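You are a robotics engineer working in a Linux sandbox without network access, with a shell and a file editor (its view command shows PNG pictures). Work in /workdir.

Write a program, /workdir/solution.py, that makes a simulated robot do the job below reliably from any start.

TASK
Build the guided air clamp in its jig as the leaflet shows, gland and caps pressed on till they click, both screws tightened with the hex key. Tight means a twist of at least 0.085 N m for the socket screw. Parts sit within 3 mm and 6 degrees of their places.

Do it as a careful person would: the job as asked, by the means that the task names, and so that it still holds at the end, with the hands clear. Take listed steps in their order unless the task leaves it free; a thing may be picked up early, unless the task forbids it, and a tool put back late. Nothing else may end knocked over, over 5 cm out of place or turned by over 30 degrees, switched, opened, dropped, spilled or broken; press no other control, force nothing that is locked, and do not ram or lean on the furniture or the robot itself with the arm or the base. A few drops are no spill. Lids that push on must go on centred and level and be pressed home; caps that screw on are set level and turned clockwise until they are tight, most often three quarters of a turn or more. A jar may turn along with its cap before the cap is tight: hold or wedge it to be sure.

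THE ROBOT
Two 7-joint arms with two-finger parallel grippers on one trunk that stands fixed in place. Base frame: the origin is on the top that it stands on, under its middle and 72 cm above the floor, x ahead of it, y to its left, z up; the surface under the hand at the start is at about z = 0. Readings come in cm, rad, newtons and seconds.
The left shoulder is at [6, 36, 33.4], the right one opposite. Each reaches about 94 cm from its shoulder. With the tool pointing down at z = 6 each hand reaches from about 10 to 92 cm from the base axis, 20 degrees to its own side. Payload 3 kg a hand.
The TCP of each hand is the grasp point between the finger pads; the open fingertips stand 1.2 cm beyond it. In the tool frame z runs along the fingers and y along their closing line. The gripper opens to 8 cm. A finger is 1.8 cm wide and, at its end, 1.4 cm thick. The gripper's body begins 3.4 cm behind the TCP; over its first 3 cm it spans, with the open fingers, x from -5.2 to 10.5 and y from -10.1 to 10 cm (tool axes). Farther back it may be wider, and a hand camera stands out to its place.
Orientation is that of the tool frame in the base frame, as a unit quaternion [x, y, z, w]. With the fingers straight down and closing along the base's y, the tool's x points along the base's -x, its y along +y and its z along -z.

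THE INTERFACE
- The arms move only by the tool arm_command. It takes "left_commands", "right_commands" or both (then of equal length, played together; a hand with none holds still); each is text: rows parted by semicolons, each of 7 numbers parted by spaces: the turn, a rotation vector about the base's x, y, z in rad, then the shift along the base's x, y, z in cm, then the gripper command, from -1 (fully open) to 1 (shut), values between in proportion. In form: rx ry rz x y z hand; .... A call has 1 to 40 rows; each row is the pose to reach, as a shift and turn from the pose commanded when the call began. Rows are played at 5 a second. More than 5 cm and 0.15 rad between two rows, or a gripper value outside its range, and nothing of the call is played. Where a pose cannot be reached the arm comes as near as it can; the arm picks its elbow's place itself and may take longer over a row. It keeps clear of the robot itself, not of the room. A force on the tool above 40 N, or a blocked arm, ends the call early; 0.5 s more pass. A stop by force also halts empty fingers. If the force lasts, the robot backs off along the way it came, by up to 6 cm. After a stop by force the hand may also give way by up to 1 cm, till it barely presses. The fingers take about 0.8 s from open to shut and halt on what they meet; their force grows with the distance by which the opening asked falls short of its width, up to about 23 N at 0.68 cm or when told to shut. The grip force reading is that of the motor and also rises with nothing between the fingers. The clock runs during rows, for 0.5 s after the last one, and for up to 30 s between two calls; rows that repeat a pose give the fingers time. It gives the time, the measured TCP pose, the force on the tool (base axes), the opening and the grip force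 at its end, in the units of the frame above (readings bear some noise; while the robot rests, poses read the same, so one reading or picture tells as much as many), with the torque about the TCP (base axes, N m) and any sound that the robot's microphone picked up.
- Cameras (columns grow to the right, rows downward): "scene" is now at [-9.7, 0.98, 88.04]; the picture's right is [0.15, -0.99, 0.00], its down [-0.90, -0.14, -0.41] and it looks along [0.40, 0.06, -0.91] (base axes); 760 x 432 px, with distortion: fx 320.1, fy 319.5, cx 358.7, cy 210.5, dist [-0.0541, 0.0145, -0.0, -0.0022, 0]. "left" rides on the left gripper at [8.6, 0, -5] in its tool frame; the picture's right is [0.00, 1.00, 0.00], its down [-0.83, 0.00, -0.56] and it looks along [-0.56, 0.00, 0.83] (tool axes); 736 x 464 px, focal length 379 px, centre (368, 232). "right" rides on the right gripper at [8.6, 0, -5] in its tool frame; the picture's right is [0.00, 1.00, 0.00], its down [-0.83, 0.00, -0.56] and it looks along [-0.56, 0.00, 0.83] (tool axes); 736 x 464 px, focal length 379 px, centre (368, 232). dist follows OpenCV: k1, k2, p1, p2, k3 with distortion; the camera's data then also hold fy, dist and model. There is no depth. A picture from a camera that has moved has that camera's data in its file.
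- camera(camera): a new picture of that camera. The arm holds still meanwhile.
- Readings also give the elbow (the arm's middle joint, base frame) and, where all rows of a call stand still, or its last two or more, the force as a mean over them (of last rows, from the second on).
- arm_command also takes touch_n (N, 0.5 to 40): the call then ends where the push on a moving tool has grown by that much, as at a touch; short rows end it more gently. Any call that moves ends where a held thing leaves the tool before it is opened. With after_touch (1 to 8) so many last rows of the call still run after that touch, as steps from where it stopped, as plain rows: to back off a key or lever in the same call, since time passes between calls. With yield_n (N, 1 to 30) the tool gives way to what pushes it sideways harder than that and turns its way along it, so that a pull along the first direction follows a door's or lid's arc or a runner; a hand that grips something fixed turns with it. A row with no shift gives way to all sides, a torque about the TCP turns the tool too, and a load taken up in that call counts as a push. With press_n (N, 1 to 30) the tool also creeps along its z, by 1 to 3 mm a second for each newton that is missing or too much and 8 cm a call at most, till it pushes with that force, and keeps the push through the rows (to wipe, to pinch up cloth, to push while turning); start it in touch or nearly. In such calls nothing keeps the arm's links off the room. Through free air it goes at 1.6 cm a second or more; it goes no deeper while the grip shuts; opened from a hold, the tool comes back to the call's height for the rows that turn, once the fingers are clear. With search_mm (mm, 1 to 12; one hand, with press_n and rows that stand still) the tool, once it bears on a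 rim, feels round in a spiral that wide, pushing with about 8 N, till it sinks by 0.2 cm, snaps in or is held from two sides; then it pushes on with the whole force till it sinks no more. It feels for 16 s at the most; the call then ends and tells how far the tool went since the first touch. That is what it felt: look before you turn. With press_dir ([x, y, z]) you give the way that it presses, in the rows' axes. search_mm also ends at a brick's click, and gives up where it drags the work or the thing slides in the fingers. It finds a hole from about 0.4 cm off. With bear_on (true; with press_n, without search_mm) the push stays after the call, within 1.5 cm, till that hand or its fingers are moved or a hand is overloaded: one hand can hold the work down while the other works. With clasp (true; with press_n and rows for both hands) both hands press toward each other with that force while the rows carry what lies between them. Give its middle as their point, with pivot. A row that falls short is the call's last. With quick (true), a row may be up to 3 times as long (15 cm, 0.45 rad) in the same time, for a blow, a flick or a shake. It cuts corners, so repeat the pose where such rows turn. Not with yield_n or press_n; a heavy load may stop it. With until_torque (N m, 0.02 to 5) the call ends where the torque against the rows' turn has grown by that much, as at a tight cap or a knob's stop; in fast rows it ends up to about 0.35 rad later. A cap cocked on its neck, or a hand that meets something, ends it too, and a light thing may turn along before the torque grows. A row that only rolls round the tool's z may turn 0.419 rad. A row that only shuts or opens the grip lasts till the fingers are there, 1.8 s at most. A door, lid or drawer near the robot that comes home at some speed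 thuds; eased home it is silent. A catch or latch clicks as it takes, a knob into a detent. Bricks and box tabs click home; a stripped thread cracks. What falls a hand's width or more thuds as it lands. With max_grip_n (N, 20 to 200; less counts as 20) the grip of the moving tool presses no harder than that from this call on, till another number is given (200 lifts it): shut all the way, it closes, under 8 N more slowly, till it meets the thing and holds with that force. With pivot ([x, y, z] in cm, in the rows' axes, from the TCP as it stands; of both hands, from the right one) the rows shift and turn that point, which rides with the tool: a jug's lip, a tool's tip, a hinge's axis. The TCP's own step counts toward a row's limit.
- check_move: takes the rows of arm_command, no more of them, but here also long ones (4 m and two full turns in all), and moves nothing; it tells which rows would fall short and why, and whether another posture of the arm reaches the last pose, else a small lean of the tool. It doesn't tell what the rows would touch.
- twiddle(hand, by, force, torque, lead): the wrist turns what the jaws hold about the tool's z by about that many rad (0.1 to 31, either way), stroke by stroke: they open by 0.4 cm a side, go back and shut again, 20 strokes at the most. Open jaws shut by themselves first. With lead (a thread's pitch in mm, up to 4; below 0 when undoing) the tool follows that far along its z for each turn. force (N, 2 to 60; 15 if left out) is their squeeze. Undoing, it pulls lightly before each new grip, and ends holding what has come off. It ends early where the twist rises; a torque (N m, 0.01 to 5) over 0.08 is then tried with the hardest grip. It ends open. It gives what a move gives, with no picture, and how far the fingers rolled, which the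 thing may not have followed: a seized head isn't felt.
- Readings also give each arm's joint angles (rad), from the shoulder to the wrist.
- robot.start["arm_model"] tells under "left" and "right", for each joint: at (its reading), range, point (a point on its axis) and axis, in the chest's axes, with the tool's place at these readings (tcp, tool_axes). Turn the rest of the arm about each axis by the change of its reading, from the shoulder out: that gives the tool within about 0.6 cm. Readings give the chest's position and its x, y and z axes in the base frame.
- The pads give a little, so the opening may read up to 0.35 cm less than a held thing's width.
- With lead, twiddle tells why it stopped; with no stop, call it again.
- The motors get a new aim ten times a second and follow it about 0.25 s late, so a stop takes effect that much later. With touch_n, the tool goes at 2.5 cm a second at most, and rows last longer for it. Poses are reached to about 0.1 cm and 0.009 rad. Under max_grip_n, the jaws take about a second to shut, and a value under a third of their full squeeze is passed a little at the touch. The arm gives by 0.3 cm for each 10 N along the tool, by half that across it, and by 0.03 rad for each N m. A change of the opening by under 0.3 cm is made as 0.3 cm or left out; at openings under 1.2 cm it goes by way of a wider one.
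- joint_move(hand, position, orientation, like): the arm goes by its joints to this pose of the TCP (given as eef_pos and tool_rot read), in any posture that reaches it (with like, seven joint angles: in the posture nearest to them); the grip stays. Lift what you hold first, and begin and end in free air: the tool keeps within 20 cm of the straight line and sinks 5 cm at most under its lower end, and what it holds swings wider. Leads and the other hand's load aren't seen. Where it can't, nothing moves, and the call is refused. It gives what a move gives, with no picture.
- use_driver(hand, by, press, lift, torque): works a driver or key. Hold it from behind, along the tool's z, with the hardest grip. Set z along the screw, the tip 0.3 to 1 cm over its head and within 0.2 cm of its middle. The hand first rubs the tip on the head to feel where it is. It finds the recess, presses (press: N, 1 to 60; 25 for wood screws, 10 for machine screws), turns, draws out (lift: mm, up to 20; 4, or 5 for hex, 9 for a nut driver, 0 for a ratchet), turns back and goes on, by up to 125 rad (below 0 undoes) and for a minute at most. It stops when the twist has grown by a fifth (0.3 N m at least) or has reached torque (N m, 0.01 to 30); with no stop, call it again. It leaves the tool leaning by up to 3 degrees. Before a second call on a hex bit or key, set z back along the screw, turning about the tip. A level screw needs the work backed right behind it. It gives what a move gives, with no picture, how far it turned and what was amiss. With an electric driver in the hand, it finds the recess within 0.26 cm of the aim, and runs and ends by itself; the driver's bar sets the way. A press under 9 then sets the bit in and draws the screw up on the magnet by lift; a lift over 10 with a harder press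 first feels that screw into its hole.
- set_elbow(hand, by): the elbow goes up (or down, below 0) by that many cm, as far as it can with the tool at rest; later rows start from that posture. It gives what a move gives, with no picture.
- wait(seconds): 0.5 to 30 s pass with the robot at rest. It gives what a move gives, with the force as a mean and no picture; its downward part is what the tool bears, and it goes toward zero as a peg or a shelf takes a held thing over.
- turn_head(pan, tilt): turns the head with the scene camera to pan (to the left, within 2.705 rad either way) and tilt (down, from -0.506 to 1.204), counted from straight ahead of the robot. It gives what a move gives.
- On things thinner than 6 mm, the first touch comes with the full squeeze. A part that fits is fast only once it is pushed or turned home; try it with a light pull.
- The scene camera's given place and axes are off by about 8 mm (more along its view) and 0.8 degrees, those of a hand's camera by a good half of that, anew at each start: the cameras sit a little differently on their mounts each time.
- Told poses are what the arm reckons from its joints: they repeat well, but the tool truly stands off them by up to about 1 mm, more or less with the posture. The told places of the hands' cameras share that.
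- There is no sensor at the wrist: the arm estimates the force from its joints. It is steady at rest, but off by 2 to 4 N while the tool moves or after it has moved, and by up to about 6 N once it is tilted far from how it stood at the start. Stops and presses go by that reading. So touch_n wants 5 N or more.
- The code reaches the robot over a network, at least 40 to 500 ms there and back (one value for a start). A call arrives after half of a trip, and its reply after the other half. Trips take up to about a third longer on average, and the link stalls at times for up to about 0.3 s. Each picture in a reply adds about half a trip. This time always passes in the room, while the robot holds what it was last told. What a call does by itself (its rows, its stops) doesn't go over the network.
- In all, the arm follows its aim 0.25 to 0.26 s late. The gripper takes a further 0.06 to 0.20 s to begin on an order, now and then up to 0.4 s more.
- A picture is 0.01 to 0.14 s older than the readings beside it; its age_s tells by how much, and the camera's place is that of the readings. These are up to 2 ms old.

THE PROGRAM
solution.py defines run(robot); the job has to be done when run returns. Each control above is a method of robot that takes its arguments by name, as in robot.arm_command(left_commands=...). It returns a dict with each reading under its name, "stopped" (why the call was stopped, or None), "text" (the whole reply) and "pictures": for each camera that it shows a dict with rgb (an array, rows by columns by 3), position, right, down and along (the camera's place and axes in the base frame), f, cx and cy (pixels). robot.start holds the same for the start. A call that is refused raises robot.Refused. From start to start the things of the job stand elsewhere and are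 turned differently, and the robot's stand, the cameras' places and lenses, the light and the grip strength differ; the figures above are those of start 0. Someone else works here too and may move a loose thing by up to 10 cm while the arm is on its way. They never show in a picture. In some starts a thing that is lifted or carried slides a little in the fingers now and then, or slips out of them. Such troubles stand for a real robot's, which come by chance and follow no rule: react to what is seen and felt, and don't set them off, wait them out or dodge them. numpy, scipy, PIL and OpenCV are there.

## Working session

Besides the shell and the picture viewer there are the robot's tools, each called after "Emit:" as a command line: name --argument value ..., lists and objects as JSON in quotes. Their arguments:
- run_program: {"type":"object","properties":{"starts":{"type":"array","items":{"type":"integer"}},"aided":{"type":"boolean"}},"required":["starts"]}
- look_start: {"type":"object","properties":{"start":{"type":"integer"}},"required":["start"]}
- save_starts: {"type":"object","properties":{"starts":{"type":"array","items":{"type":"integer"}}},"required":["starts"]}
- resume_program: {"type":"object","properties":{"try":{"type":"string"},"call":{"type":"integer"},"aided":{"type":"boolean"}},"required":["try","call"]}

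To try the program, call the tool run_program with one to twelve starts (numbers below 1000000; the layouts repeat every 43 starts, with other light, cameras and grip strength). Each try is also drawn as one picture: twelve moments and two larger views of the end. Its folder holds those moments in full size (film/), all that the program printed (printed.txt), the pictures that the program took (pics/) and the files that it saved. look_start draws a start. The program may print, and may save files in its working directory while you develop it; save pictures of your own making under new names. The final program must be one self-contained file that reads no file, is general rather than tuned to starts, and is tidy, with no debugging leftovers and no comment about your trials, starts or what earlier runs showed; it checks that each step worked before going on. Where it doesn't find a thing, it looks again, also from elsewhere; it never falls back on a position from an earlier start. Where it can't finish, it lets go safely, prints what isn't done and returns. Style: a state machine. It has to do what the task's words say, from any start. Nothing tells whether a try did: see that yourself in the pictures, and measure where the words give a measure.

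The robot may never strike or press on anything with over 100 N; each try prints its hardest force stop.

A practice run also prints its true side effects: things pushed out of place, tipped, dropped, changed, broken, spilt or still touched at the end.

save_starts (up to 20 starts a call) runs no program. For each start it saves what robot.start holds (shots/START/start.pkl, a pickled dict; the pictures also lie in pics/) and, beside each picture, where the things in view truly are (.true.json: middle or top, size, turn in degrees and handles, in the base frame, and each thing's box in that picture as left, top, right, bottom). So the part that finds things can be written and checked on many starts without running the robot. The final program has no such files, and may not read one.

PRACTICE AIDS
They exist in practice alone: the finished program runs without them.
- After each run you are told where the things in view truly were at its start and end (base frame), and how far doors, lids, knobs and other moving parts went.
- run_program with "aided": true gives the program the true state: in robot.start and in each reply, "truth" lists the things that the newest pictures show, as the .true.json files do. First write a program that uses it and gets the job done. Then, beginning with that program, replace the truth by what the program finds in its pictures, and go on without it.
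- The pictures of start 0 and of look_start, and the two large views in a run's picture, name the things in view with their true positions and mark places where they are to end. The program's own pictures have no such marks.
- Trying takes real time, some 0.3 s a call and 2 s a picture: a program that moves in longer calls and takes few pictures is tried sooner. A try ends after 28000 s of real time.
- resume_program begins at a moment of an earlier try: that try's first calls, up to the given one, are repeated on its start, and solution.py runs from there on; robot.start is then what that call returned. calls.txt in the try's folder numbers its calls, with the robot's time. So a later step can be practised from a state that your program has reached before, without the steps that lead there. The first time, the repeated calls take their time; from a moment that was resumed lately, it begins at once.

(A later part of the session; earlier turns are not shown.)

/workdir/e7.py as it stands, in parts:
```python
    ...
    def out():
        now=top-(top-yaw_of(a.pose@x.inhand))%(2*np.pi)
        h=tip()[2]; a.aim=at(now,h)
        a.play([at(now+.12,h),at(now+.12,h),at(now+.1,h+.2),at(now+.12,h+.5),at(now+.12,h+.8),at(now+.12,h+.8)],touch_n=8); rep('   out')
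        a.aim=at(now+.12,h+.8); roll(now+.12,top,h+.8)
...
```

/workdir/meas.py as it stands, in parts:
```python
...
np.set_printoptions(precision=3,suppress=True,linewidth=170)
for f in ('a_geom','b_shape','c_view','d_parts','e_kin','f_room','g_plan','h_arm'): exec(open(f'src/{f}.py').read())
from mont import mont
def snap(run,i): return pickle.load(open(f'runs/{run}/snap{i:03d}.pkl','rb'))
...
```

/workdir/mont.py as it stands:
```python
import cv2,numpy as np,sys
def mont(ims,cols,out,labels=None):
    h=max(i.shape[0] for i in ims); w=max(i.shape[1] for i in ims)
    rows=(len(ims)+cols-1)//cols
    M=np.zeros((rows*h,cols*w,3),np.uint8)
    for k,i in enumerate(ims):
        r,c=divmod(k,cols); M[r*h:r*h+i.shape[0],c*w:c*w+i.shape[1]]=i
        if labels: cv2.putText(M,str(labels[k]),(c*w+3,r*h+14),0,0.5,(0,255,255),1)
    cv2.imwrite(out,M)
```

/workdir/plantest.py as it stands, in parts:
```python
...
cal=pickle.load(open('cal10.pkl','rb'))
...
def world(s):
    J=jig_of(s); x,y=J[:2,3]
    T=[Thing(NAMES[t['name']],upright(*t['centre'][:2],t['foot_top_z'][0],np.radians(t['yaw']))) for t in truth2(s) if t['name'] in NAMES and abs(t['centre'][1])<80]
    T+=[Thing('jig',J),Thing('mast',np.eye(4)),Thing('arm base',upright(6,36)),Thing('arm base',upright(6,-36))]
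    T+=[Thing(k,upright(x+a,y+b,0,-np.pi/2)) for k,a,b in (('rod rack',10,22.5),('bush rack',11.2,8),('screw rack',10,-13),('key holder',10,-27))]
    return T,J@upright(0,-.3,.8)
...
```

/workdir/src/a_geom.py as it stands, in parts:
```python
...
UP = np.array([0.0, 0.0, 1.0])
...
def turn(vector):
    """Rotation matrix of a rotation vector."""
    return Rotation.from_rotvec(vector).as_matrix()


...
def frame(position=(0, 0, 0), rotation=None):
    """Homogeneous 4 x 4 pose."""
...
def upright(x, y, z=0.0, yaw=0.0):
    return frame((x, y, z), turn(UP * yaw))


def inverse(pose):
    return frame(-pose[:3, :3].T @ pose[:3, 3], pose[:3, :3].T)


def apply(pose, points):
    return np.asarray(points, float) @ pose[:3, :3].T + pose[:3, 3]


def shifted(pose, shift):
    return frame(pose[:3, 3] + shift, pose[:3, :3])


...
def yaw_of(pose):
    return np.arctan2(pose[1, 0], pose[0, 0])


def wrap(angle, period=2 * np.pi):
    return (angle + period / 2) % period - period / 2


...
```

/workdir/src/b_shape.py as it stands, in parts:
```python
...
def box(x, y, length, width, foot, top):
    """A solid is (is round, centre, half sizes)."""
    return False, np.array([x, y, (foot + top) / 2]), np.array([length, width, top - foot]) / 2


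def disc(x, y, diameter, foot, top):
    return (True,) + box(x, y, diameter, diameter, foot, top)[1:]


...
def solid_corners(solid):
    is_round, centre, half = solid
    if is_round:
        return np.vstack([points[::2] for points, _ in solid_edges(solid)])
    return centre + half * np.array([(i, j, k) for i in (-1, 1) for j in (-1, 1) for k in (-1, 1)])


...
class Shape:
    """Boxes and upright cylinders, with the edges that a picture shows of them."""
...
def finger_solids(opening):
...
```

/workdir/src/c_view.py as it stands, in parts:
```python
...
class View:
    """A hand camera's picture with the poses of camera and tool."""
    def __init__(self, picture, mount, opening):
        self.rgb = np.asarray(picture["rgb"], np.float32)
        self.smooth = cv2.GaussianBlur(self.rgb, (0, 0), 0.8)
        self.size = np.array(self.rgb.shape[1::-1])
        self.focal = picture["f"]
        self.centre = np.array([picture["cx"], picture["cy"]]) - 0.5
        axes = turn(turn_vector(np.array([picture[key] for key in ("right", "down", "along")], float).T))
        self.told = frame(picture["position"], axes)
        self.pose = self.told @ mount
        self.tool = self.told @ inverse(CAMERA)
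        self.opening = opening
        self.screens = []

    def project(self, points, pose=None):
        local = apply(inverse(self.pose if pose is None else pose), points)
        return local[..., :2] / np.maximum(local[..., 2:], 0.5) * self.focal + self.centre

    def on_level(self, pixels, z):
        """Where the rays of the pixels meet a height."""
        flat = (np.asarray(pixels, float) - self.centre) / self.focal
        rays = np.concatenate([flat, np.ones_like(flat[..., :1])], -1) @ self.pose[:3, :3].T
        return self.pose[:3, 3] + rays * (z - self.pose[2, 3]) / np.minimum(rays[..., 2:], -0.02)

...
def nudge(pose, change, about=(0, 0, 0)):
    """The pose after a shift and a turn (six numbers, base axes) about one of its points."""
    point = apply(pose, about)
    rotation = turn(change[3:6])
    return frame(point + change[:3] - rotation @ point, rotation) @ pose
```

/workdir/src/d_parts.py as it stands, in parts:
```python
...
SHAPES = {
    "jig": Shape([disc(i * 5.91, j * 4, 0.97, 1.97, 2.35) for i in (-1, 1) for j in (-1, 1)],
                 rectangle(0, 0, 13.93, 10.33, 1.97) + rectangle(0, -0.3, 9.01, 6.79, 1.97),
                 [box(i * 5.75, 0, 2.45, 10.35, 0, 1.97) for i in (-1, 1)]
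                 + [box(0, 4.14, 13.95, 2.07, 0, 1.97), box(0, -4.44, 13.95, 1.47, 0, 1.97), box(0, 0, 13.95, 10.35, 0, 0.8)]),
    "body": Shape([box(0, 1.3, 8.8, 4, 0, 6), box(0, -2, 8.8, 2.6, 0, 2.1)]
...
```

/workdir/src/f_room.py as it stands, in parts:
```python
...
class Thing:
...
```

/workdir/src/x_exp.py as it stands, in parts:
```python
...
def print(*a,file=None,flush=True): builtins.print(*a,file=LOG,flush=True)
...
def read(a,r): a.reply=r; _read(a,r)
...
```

View /workdir/v/a.png

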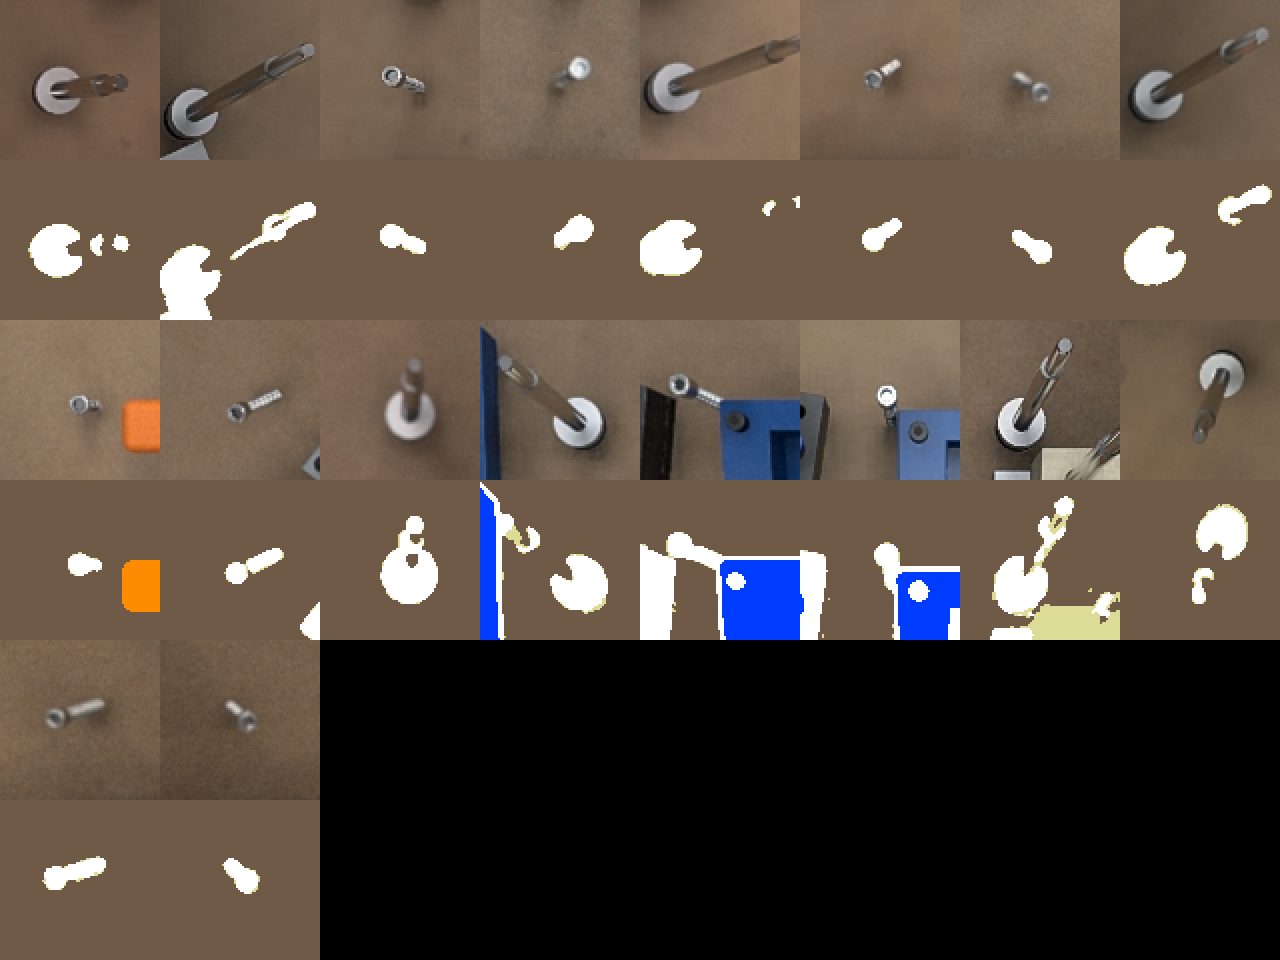

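```bash
cd /workdir && cat > src/i_find.py <<'EOF'


# ---------------------------------------------------------- finding things

UNSEEN, TABLE, GREY, CREAM, BLUE, GREEN, RED, ORANGE, BRONZE, YELLOW = range(10)
# Logarithms of red over green and of blue over green, counted from the table's.
HUES = [(TABLE, 0, 0), (TABLE, 0.04, -0.1), (GREY, -0.17, 0.21), (GREY, -0.09, 0.12), (CREAM, -0.12, 0.055),
        (CREAM, -0.09, 0.015), (BLUE, -0.55, 0.62), (GREEN, -0.7, -0.38), (RED, 0.75, 0.08), (ORANGE, 0.42, -0.4),
        (ORANGE, 0.54, -0.7), (BRONZE, 0.1, -0.42), (BRONZE, 0.25, -0.65), (YELLOW, 0.02, -1.0)]
PAINTS = {"jig": [BLUE], "body": [GREY], "block": [GREY, BLUE], "plate": [RED], "seal": [GREEN], "gland": [GREY],
          "piston": [GREY], "ring": [ORANGE], "cap": [YELLOW], "bush": [BRONZE], "screw": [GREY], "rod": [GREY],
          "key": [ORANGE], "leaflet": [CREAM], "rod rack": [CREAM], "bush rack": [CREAM], "screw rack": [CREAM],
          "key holder": [CREAM]}
# How a part can come to rest: its roll about its own x, in degrees.
ROLLS = {"body": (0, 90, -90, 180), "piston": (0, 95.5), "ring": (0, 90), "gland": (0, 180, 90, 63),
         "bush": (0, 180, 90, 78.5), "rod": (0, 90), "plate": (0, 90), "cap": (0, 180, 90), "seal": (0,),
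         "block": (0, 90, 180), "screw": (0, 180, 86.3), "key": (87,)}


def colours(view):
    """The colour class of each pixel."""
    logs = np.log(view.smooth + 6)
    values = np.dstack([logs[..., 0] - logs[..., 1], logs[..., 2] - logs[..., 1], logs.mean(2)])
    sample = values[::4, ::4].reshape(-1, 3)
    brown = (np.abs(sample[:, :2] - (0.19, -0.2)) < 0.12).all(1)
    values -= np.median(sample[brown], 0) if brown.sum() > 200 else (0.19, -0.2, np.median(sample[:, 2]))
    gaps = [(values[..., 0] - a) ** 2 + (values[..., 1] - b) ** 2 for _, a, b in HUES]
    labels = np.array([hue[0] for hue in HUES], np.uint8)[np.argmin(gaps, 0)]
    labels[(values[..., 2] < -0.75) & np.isin(labels, (TABLE, CREAM))] = GREY
    return labels


def outlines(view, corner_sets, pose):
    """The polygon that each convex solid covers in the picture."""
    polygons = []
    to_camera = inverse(view.pose) @ pose
    for corners in corner_sets:
        local = apply(to_camera, corners)
        ahead = local[:, 2] > 2
        if ahead.any() and not ahead.all():
            front, back = local[ahead][:, None], local[~ahead][None]
            cuts = front + (back - front) * (front[..., 2:] - 2) / (front[..., 2:] - back[..., 2:])
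            local = np.vstack([local[ahead], cuts.reshape(-1, 3)])
        if ahead.any():
            pixels = local[:, :2] / local[:, 2:] * view.focal + view.centre
            polygons.append(cv2.convexHull(pixels.astype(np.float32))[:, 0])
    return polygons


def fill(size, polygons, origin=(0, 0), grow=0):
    mask = np.zeros(tuple(size[::-1]), np.uint8)
    for polygon in polygons:
        points = np.round((polygon - origin) * 8).astype(np.int32)
        cv2.fillConvexPoly(mask, points, 1, cv2.LINE_8, 3)
        if grow:
            cv2.polylines(mask, [points], True, 1, 2 * grow, cv2.LINE_8, 3)
    return mask.view(bool)


def unexplained(view, things):
    """The view's colour classes, without the fingers and the known things."""
    if view.labels is None:
        view.labels = colours(view)
    labels = view.labels.copy()
    fingers = [solid_corners(solid) for solid in finger_solids(view.opening)]
    fingers += [solid_corners(box(0, side * (view.opening / 2 + 2.2), 2.4, 2.6, -5, -2)) for side in (-1, 1)]
    labels[fill(view.size, outlines(view, fingers, view.tool), grow=8)] = UNSEEN
    for thing in things:
        small = thing.shape.height < 15 and thing.kind in PAINTS
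        mask = fill(view.size, outlines(view, thing.shape.corners, thing.pose), grow=3 if small else 8)
        if small:
            paints = PAINTS[thing.kind]
            blends = [GREY, CREAM] + [colour for colour in (ORANGE, BRONZE) if paints[0] >= RED]
            mask[mask] = np.isin(labels[mask], paints + blends)
        labels[mask] = UNSEEN
    return labels


class Finder:
    """Matches the silhouette of one kind of thing with the pixels of its colour in some views."""

    def __init__(self, kind, views, things):
        self.kind, self.shape, self.things, self.layers = kind, SHAPES[kind], things, []
        for view in views:
            labels = unexplained(view, things)
            own = np.isin(labels, PAINTS[kind]).view(np.uint8)
            own = cv2.morphologyEx(own, cv2.MORPH_OPEN, np.ones((3, 3), np.uint8)).view(bool)
            against = labels == TABLE if kind == "leaflet" else labels != UNSEEN
            self.layers.append((view, own, own | against))

    def painted(self, pose):
        """The solids that show the thing's colour; upright chrome mirrors the table."""
        corners = self.shape.corners
        if self.kind in ("piston", "rod"):
            return corners if pose[2, 2] < 0.7 else corners[:1]
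        return corners[:1] if self.kind == "key" or PAINTS[self.kind] == [CREAM] else corners

    def tally(self, pose):
        """Pixels of its colour in the silhouette, pixels seen there, those just outside, and its area."""
        counts = np.zeros(4)
        for view, own, seen in self.layers:
            polygons = outlines(view, self.painted(pose), pose)
            if not polygons:
                continue
            grow = max(2, round(0.6 * view.focal / np.linalg.norm(view.pose[:3, 3] - pose[:3, 3])))
            points = np.vstack(polygons)
            low = np.clip(points.min(0) - grow, 0, view.size).astype(int)
            high = np.clip(points.max(0) + grow + 2, 0, view.size).astype(int)
            if (high > low).all():
                window = np.s_[low[1]:high[1], low[0]:high[0]]
                inner, outer = fill(high - low, polygons, low), fill(high - low, polygons, low, grow)
                hits = np.count_nonzero(own[window] & inner)
                counts[:3] += hits, np.count_nonzero(seen[window] & inner), np.count_nonzero(own[window] & outer) - hits
                counts[3] = max(counts[3], cv2.contourArea(max(polygons, key=cv2.contourArea)) * (hits > 0))
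        return counts

    def score(self, pose):
        hits, seen, outside, area = self.tally(pose)
        return hits / (max(seen, 0.7 * area) + outside + 10)

    def climb(self, pose, step, turns):
        """The best match near a pose."""
        best, middle = self.score(pose), UP * self.shape.height / 2
        arm = max(self.shape.radius, self.shape.height / 2 * (pose[2, 2] < 0.7), 1.5)
        moves = np.eye(6)[[0, 1, 5][:2 + turns]] * (1, 1, 0, 0, 0, 1 / arm)
        while step > 0.08 and best > 0:
            before = best
            for move in np.vstack([moves, -moves]):
                trial = nudge(pose, move * step, middle)
                score = self.score(trial)
                if score > best:
                    best, pose = score, trial
            if best == before:
                step /= 2
        return best, pose

    def rays(self):
        """Views and pixels at the middles of patches of the thing's colour."""
        for view, own, _ in self.layers:
            scale = view.focal / view.pose[2, 3]
            girth = min(self.shape.solids[0][2][:2]) * scale
            count, _, stats, middles = cv2.connectedComponentsWithStats(own.view(np.uint8))
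            for area, middle in zip(stats[1:, cv2.CC_STAT_AREA], middles[1:]):
                if 0.6 * girth ** 2 < area < 25 * (scale * max(self.shape.radius, self.shape.height / 2)) ** 2:
                    yield view, middle

    def search(self, rolls=(0,), levels=(0,), near=None, reach=25):
        """Matches (score, pose) all over the views, the best first."""
        found, rays = [], list(self.rays())
        for roll in rolls:
            rest = resting(self.kind, roll)
            centre = apply(rest, np.vstack(self.painted(rest))).mean(0)
            turns = self.kind not in ROUNDS or roll % 180 != 0
            yaws = np.arange(0, np.pi * (1 + (self.kind == "body" or roll % 180 != 0)), np.pi / 8) if turns else [0]
            starts, seeds = [], []
            for view, pixel in rays:
                for level in levels:
                    seed = view.on_level(pixel, level + centre[2])
                    if on_table(seed) and (near is None or np.hypot(*(seed - near)[:2]) < reach) \
                            and (len(levels) == 1 or abs(floor_at(seed, self.things) - level) < 0.2) \
                            and all(np.linalg.norm(seed - other) > 0.7 for other in seeds):
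                        seeds.append(seed)
                        poses = [upright(*seed[:2], level, yaw) @ shifted(rest, -centre * (1, 1, 0)) for yaw in yaws]
                        starts += sorted(((self.score(pose), pose) for pose in poses), key=lambda match: -match[0])[:2]
            starts.sort(key=lambda match: -match[0])
            found += [self.climb(pose, 0.7, turns) for _, pose in starts[:6]]
        return sorted(found, key=lambda match: -match[0])


ROUNDS = ("piston", "ring", "gland", "bush", "rod", "cap", "screw")


def resting(kind, roll):
    """The pose of a part that lies on the table, rolled by so many degrees."""
    rotation = turn([np.radians(roll), 0, 0])
    return frame(-UP * (np.vstack(SHAPES[kind].corners) @ rotation[2]).min(), rotation)


def on_table(point):
    return -12 < point[0] < 85 and abs(point[1]) < 85


def floor_at(point, things):
    """Height of what lies under a point."""
    tops = [0.0]
    for thing in things:
        x, y, _ = apply(inverse(thing.pose), point)
        tops += [thing.pose[2, 3] + centre[2] + half[2] for _, centre, half in thing.shape.solids
                 if thing.pose[2, 2] > 0.9 and abs(x - centre[0]) < half[0] and abs(y - centre[1]) < half[1]]
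    return max(tops)


def find_leaflet(views, things):
    """The leaflet is the largest cream patch; it stands across the robot's view."""
    finder = Finder("leaflet", views, things)
    view, own, _ = max(finder.layers, key=lambda layer: layer[1].sum())
    x, y, _ = view.on_level(np.median(np.argwhere(own), 0)[::-1], 8)
    starts = [upright(x + ahead, y + aside, 0, -np.pi / 2) for ahead in (0, 4, 8) for aside in (-12, -6, 0, 6, 12)]
    return finder.climb(max(starts, key=finder.score), 3.0, True)
EOF
python - <<'EOF'
import re
p='/workdir/src/c_view.py'; s=open(p).read()
s=s.replace("        self.screens = []\n","        self.screens = []\n        self.labels = None\n"); open(p,'w').write(s)
p='/workdir/src/d_parts.py'; s=open(p).read()
s+='''SHAPES["leaflet"].corners = [np.array([(i * 21, j * depth, z) for i in (-1, 1) for j in (-1, 1)
                                       for depth, z in ((9.6, 0), (0.5, 26.5))])]
'''
open(p,'w').write(s)
EOF
sed -i "s/'g_plan','h_arm')/'g_plan','h_arm','i_find')/" meas.py
cat > findtest.py <<'EOF'
import sys
exec(open('plantest.py').read().split("if __name__")[0])
PAL=np.array([(0,0,0),(70,90,110),(255,255,255),(150,220,220),(255,60,0),(0,200,0),(0,0,255),(0,140,255),(200,0,200),(0,255,255)],np.uint8)
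def views_of(s,ids=(1,2,3,4,11,12,13,14)):
    V=[]
    for i in ids:
        d=snap(f'010_start{s}',i); c=cal.get((s,d['side']),np.zeros(10)); V.append(View(d['pic'],frame(c[:3],turn(c[3:6])),8))
    return V
def err(kind,pose,T):
    c=[t for t in T if t.kind==kind]
    if not c: return 'n/a'
    t=min(c,key=lambda t:np.linalg.norm(t.pose[:2,3]-pose[:2,3]))
    e=np.linalg.norm(t.pose[:2,3]-pose[:2,3]); y=0 if kind in ROUNDS else np.degrees(wrap(yaw_of(pose)-yaw_of(t.pose),np.pi*(1+(kind=='body'))))
    return ('!!%.1f/%.0f'%(e,y) if e>.6 or abs(y)>8 else '')
if __name__=='__main__':
  for s in map(int,sys.argv[1:]):
    V=views_of(s); T,B=world(s); t0=time.time()
    K=[Thing('mast',np.eye(4)),Thing('arm base',upright(6,36)),Thing('arm base',upright(6,-36))]
    sc,p=find_leaflet(V,K); K.append(Thing('leaflet',p)); out=[f'leaf {sc:.2f}'+err('leaflet',p,T)]
    for kind,n in (('jig',1),('key',1),('rod rack',1),('bush rack',1),('screw rack',1),('key holder',1),('body',1),('block',1),('plate',1),('seal',1),('gland',1),('piston',1),('ring',1),('cap',3),('bush',2),('screw',2)):
        for k in range(n):
            F=Finder(kind,V,K).search(levels=(.4,) if kind=='key' else (0,))
            if not F: out.append(kind+' NONE'); continue
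            sc,p=F[0]; K.append(Thing(kind,p))
            alt=[f[0] for f in F if np.linalg.norm(f[1][:2,3]-p[:2,3])>2.5]
            out.append(f'{kind[:5]} {sc*100:.0f}'+(f'({alt[0]*100:.0f})' if alt and k==n-1 and alt[0]>.3 else '')+err(kind,p,T))
    print(s,round(time.time()-t0),' '.join(out),flush=True)
EOF
python findtest.py 0 3 8 9 13 16 & python findtest.py 17 25 35 36 40 41; wait
```

```text
17 5 leaf 0.16!!15.5/2 jig 94(79) key 93 rod r 41(41)!!50.0/-3 bush  18!!17.0/-11 screw 7!!12.7/59 key h 7!!43.2/64 body 92(91)!!129.1/124 block 76(75)!!88.6/-24 plate 95 seal 93 gland 76(75)!!118.0/0 pisto 82(76)!!34.7/0 ring 88 cap 51 cap 44 cap NONE bush 82 bush NONE screw 83 screw 81(53)
0 6 leaf 0.14!!17.2/-3 jig 94(50) key 94 rod r 45!!47.0/-1 bush  20!!26.0/56 screw 9!!13.7/9 key h 4!!49.1/48 body 92(91)!!62.9/69 block 93(93)!!42.8/16 plate 93 seal 95 gland 90(75) pisto 81(79) ring 81 cap 74 cap 70 cap 61 bush 80 bush 71 screw 78 screw 52(50)!!74.7/0
25 5 leaf 0.14!!21.7/-10 jig 90 key 93 rod r 8!!37.8/-81 bush  7!!22.4/51 screw 13!!30.1/-55 key holder NONE body 94(90)!!99.4/-3 block 90(83)!!44.4/49 plate 95 seal 19!!22.6/-61 gland 81(69)!!50.6/0 pisto 79(76)!!42.2/0 ring 46 cap 62 cap 58 cap 17!!24.6/0 bush 53 bush 49 screw 61 screw 57(52)!!10.7/0
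3 6 leaf 0.16n/a jig 92 key 91n/a rod r 93(81) bush  92(79) screw 92(51) key h 83(83) body 98(90)!!120.6/76 block 93(91)!!55.0/-5 plate 94 seal 92 gland 94(93)!!119.7/0 pisto 78(78) ring 86 cap 71 cap 69 cap 66 bush 79 bush 78 screw 83 screw 49(46)!!69.7/0
35 5 leaf 0.50!!108.2/6 jig 90(31) key 77 rod r 90(84) bush  88(82) screw 81(79) key h 77(76)!!82.3/67 body 89(86)!!101.3/-93 block 87(84)!!60.1/-79 plate 68 seal 75 gland 86(76) pisto 72(70) ring 86 cap 71 cap 64 cap 55 bush 77 bush 66 screw 66!!60.5/0 screw 66(56)
8 5 leaf 0.15!!80.9/11 jig 90 key 92 rod r 92(81) bush  91(80) screw 92(52) key h 86(82) body 89(87)!!87.0/-81 block 93(92) plate 95 seal 94 gland 90(79) pisto 81(71) ring 91 cap 69 cap 64 cap 59 bush 82 bush 80 screw 89 screw 80(52)
36 5 leaf 0.15!!16.3/4 jig 94 key 16!!36.3/-57 rod r 88 bush  2!!11.9/-88 screw 12!!25.3/38 key holder NONE body 90(88)!!60.7/87 block 93(91)!!41.0/-41 plate 96 seal NONE gland 94(81) pisto 81(81) ring 78 cap 60 cap NONE cap NONE bush 71 bush 65 screw 81 screw 77(67)
9 5 leaf 0.18n/a jig 91 key 91n/a rod r 92(76) bush  87(79) screw 92(51) key h 85(83) body 98(86)!!118.3/-97 block 92(92)!!28.2/-48 plate 94 seal 93 gland 92(86) pisto 82(79) ring 89 cap 69 cap 64 cap 62 bush 84 bush 81 screw 75 screw 53(50)!!50.1/0
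40 6 leaf 0.27!!94.8/38 jig 88 key 93 rod r 88(84) bush  88(83) screw 87(48) key h 81(79)!!82.0/25 body 89(87)!!97.2/-19 block 92(89)!!50.8/25 plate 92 seal 82 gland 81(78)!!68.0/0 pisto 75(71)!!59.2/0 ring 74 cap 69 cap 64!!0.7/0 cap 64 bush 75 bush 72 screw 67!!99.7/0 screw 59(51)!!26.3/0
13 5 leaf 0.18!!16.3/-2 jig 93(82) key 90 rod r 42!!48.0/-1 bush  7!!34.4/3 screw rack NONE key holder NONE body 93(91)!!97.2/2 block 92(76) plate 50!!3.4/85 seal 91 gland 90(68) pisto 79(76)!!27.5/0 ring 90 cap 65 cap 64 cap 26!!28.7/0 bush 82 bush 72 screw 81 screw 72(63)
41 5 leaf 0.14!!85.0/14 jig 85 key 94 rod r 91(89) bush  91(78) screw 92(53) key h 84(83) body 90(87)!!93.3/103 block 93(92) plate 95 seal 93 gland 92(81) pisto 77(76)!!37.2/0 ring 87 cap 71 cap 68 cap 63 bush 68 bush 67 screw 79 screw 79(53)
16 5 leaf 0.14n/a jig 93 key 95 rod r 43(43)!!51.5/4 bush  13!!14.5/22 screw 14!!13.4/45 key holder NONE body 89(87)!!78.2/62 block 93(92) plate 95 seal 92 gland 81(79)!!57.7/0 pisto 83(79)!!19.7/0 ring 83 cap 75 cap 71 cap NONE bush 42!!28.2/0 bush 34!!25.7/0 screw 78!!79.9/0 screw 56(52)!!71.0/0
```

```bash
cd /workdir && cat > t.py <<'EOF'
exec(open('findtest.py').read().split("if __name__=='__main__':\n  for s in map")[0])
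ims=[]
for s,ids in ((0,(1,3,4)),(16,(11,12,14)),(35,(1,2,13))):
    T,B=world(s)
    K=[Thing('mast',np.eye(4)),Thing('arm base',upright(6,36)),Thing('arm base',upright(6,-36))]
    for v in views_of(s,ids):
        ims.append(cv2.resize(PAL[unexplained(v,K)],None,fx=.55,fy=.55,interpolation=cv2.INTER_AREA))
mont(ims,3,'v/a.png')
EOF
python t.py
```

```text
(no output)
```

View /workdir/v/a.png

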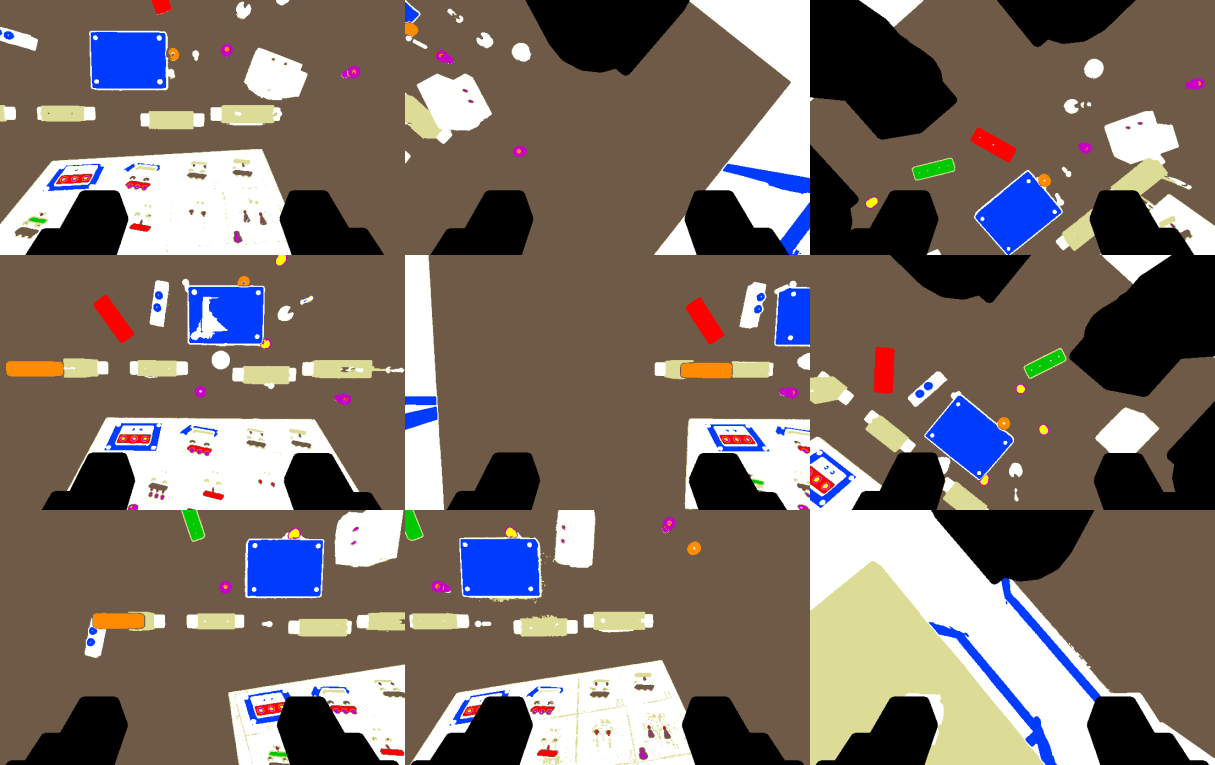

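```bash
cd /workdir && python - <<'EOF'
p='/workdir/src/i_find.py'; s=open(p).read()
s=s.replace('"leaflet": [CREAM]','"leaflet": [GREY, CREAM]')
s=s.replace('''def colours(view):
    """The colour class of each pixel."""
''','''def colours(view):
    """The colour class of each pixel."""
    if view.labels is not None:
        return view.labels
''').replace('''(TABLE, CREAM))] = GREY
    return labels''','''(TABLE, CREAM))] = GREY
    view.labels = labels
    return labels''')
s=s.replace('''def unexplained(view, things):
    """The view's colour classes, without the fingers and the known things."""
    if view.labels is None:
        view.labels = colours(view)
    labels = view.labels.copy()
''','''def table_outline(views):
    """The corners of the largest stretch of table that the views show."""
    grid = np.stack(np.meshgrid(np.arange(-20, 100, 0.5), np.arange(-100, 100, 0.5), 0.0), -1)[:, :, 0]
    brown = np.zeros(grid.shape[:2], np.uint8)
    for view in views:
        brown |= cv2.remap(colours(view), view.project(grid).astype(np.float32), None, cv2.INTER_NEAREST) == TABLE
    _, parts, stats, _ = cv2.connectedComponentsWithStats(cv2.morphologyEx(brown, cv2.MORPH_OPEN, np.ones((7, 7), np.uint8)))
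    points = grid[parts == 1 + stats[1:, cv2.CC_STAT_AREA].argmax()]
    return points[cv2.convexHull(points[:, :2].astype(np.float32), returnPoints=False)[:, 0]]


def unexplained(view, things, table):
    """The view's colour classes on the table, without the fingers and the known things."""
    labels = colours(view) * (fill(view.size, outlines(view, [table], np.eye(4)))
                              & ~fill(view.size, [], grow=0))
''').replace('''(fill(view.size, outlines(view, [table], np.eye(4)))
                              & ~fill(view.size, [], grow=0))''','fill(view.size, outlines(view, [table], np.eye(4)))')
s=s.replace("def __init__(self, kind, views, things):","def __init__(self, kind, views, things, table):").replace("unexplained(view, things)\n","unexplained(view, things, table)\n")
s=s.replace("if on_table(seed) and (near is None","if (near is None")
s=s.replace('''def on_table(point):
    return -12 < point[0] < 85 and abs(point[1]) < 85


''','')
s=s.replace('''        return hits / (max''','''        if self.kind == "leaflet":
            return hits / (seen - hits + self.total)
        return hits / (max''').replace('''            self.layers.append((view, own, own | against))
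''','''            self.layers.append((view, own, own | against))
        self.total = sum(np.count_nonzero(own) for _, own, _ in self.layers) + 1
''')
s=s[:s.index('def find_leaflet')]+'''def find_leaflet(views, things, table):
    """The leaflet is by far the largest pale thing on the table; it faces the robot."""
    finder = Finder("leaflet", views, things, table)
    starts = [upright(x, y, 0, -np.pi / 2) for x in range(40, 80, 6) for y in range(-40, 41, 10)]
    return finder.climb(max(starts, key=finder.score), 3.0, True)
'''
open(p,'w').write(s)
p='/workdir/findtest.py'; s=open(p).read()
s=s.replace("sc,p=find_leaflet(V,K)","tab=table_outline(V); sc,p=find_leaflet(V,K,tab)").replace("Finder(kind,V,K)","Finder(kind,V,K,tab)").replace("out=[f'leaf","out=[str(np.r_[tab.min(0)[:2],tab.max(0)[:2]].astype(int)),f'leaf")
open(p,'w').write(s)
EOF
python findtest.py 0 3 8 9 13 16 & python findtest.py 17 25 35 36 40 41; wait
```

```text
17 5 [-19 -69  69  79] leaf 0.59 jig 94 key 93 rod r 91(80) bush  93(75) screw 92(56) key h 91 body 94 block 80(53) plate 95 seal 93 gland 59!!33.9/0 pisto 25!!30.1/0 ring 88 cap 73 cap 51 cap 44 bush 81 bush 80 screw 83 screw 24!!45.9/0
0 5 [ -9 -74  73  74] leaf 0.58 jig 93 key 94 rod r 90(79) bush  91(72) screw 90(51) key h 89 body 95 block 92 plate 93 seal 95 gland 90(62) pisto 81(40) ring 81 cap 74 cap 70 cap 61 bush 80 bush 71 screw 82 screw 81
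3 5 [ -9 -64  74  84] leaf 0.58n/a jig 92 key 91n/a rod r 93(81) bush  92(79) screw 92(50) key h 83 body 94 block 91(37) plate 94 seal 92 gland 93(66) pisto 83 ring 86 cap 71 cap 69 cap 66 bush 79 bush 78 screw 83 screw 77
25 5 [-10 -94  74  55] leaf 0.49 jig 88 key 93 rod r 83(70) bush  78(77)!!21.0/0 screw 78!!21.3/1 key h 78 body 79(35)!!0.5/176 block 82(73) plate 95 seal 84 gland 69(64) pisto 68(67)!!91.7/0 ring 46 cap 62 cap 58 cap 50 bush 53 bush 49 screw 69 screw 68(56)!!48.1/0
8 5 [ -9 -64  75  84] leaf 0.49 jig 90 key 92 rod r 92(81) bush  91(80) screw 92(52) key h 86 body 93(43) block 94 plate 95 seal 94 gland 90(62) pisto 81(30) ring 91 cap 69 cap 64 cap 59 bush 82 bush 80 screw 89 screw 80
35 5 [-10 -44  74  96] leaf 0.45 jig 90 key 77 rod r 90(81) bush  88(71) screw 81(46) key h 71 body 94(36) block 74!!0.7/-0 plate 68 seal 75 gland 86(58) pisto 73(59) ring 86 cap 71 cap 64 cap 55 bush 77 bush 66 screw 66!!60.5/0 screw 66(55)
9 5 [ -9 -64  75  84] leaf 0.55n/a jig 91 key 91n/a rod r 92(76) bush  87(79) screw 92(51) key h 85 body 94 block 91(43) plate 94 seal 93 gland 93(63) pisto 82 ring 89 cap 69 cap 64 cap 62 bush 84 bush 81 screw 76 screw 16!!19.8/0
36 5 [ -9 -84  75  64] leaf 0.55 jig 91 key 94 rod r 87(82) bush  95(77) screw 93(54) key h 92 body 94 block 94(37) plate 96 seal 95 gland 93(58) pisto 81(36) ring 87 cap 71 cap 64 cap 60 bush 65 bush 64 screw 82 screw 75
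13 5 [-14 -79  74  69] leaf 0.59 jig 93 key 90 rod r 88(81) bush  94(77) screw 91(56) key h 90 body 85(48)!!0.3/179 block 93 plate 93 seal 91 gland 92(64) pisto 76(48) ring 90 cap 65 cap 64 cap 62 bush 82 bush 72 screw 81 screw 72(46)
40 5 [ -9 -60  74  89] leaf 0.41 jig 88 key 93 rod r 88(79) bush  88(77) screw 87(48) key h 79 body 91 block 88 plate 92 seal 82 gland 78(54) pisto 69(37) ring 74 cap 69 cap 64!!0.7/0 cap 64 bush 75 bush 72 screw 59 screw 49(43)
16 4 [ -9 -84  74  64] leaf 0.55n/a jig 90 key 94 rod r 87(82) bush  93(78) screw 92(54) key h 92 body 94(36) block 92(62) plate 95 seal 92 gland 91(58) pisto 79 ring 83 cap 75 cap 71 cap 70 bush 83 bush 83 screw 80 screw 68(35)
41 5 [ -9 -64  74  84] leaf 0.50 jig 85 key 94 rod r 91(80) bush  91(78) screw 92(53) key h 84 body 82(31)!!0.2/111 block 93(78) plate 95 seal 93 gland 92(78) pisto 76(71) ring 87 cap 71 cap 68 cap 63 bush 68 bush 67 screw 80 screw 79(53)
```

```bash
cd /workdir && cat > t.py <<'EOF'
exec(open('findtest.py').read().split("if __name__=='__main__':\n  for s in map")[0])
ims=[]
K=[Thing('mast',np.eye(4)),Thing('arm base',upright(6,36)),Thing('arm base',upright(6,-36))]
sh=Shape([],[],[disc(0,0,14.5,0,30),box(-3,0,15,21,0,2)])
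for s,ids in ((17,(3,4,13,14)),(35,(4,12))):
    T,B=world(s); print([(t.kind,t.pose[:2,3]) for t in T if t.kind in('gland','piston','screw','block')])
    for v in views_of(s,ids):
        im=np.ascontiguousarray(v.rgb[:,:,::-1]).astype(np.uint8)
        for t in K:
            for p in outlines(v,t.shape.corners,t.pose): cv2.polylines(im,[p.astype(np.int32)],True,(0,255,0),1)
            if t.kind!='mast':
              for p in outlines(v,sh.corners,t.pose): cv2.polylines(im,[p.astype(np.int32)],True,(0,0,255),1)
        ims.append(cv2.resize(im,None,fx=.68,fy=.68,interpolation=cv2.INTER_AREA))
mont(ims,3,'v/a.png')
EOF
python t.py
```

```text
[('piston', array([30.6, 22. ])), ('block', array([ 8.5, -3. ])), ('screw', array([28. , -8.3])), ('screw', array([24.9, -5.5])), ('gland', array([ 7.4, 46.6]))]
[('block', array([46.9, -6.4])), ('gland', array([18.2, 29.5])), ('screw', array([44.5, 26.7])), ('screw', array([14.8,  2.5])), ('piston', array([15.4, 50.3]))]
```

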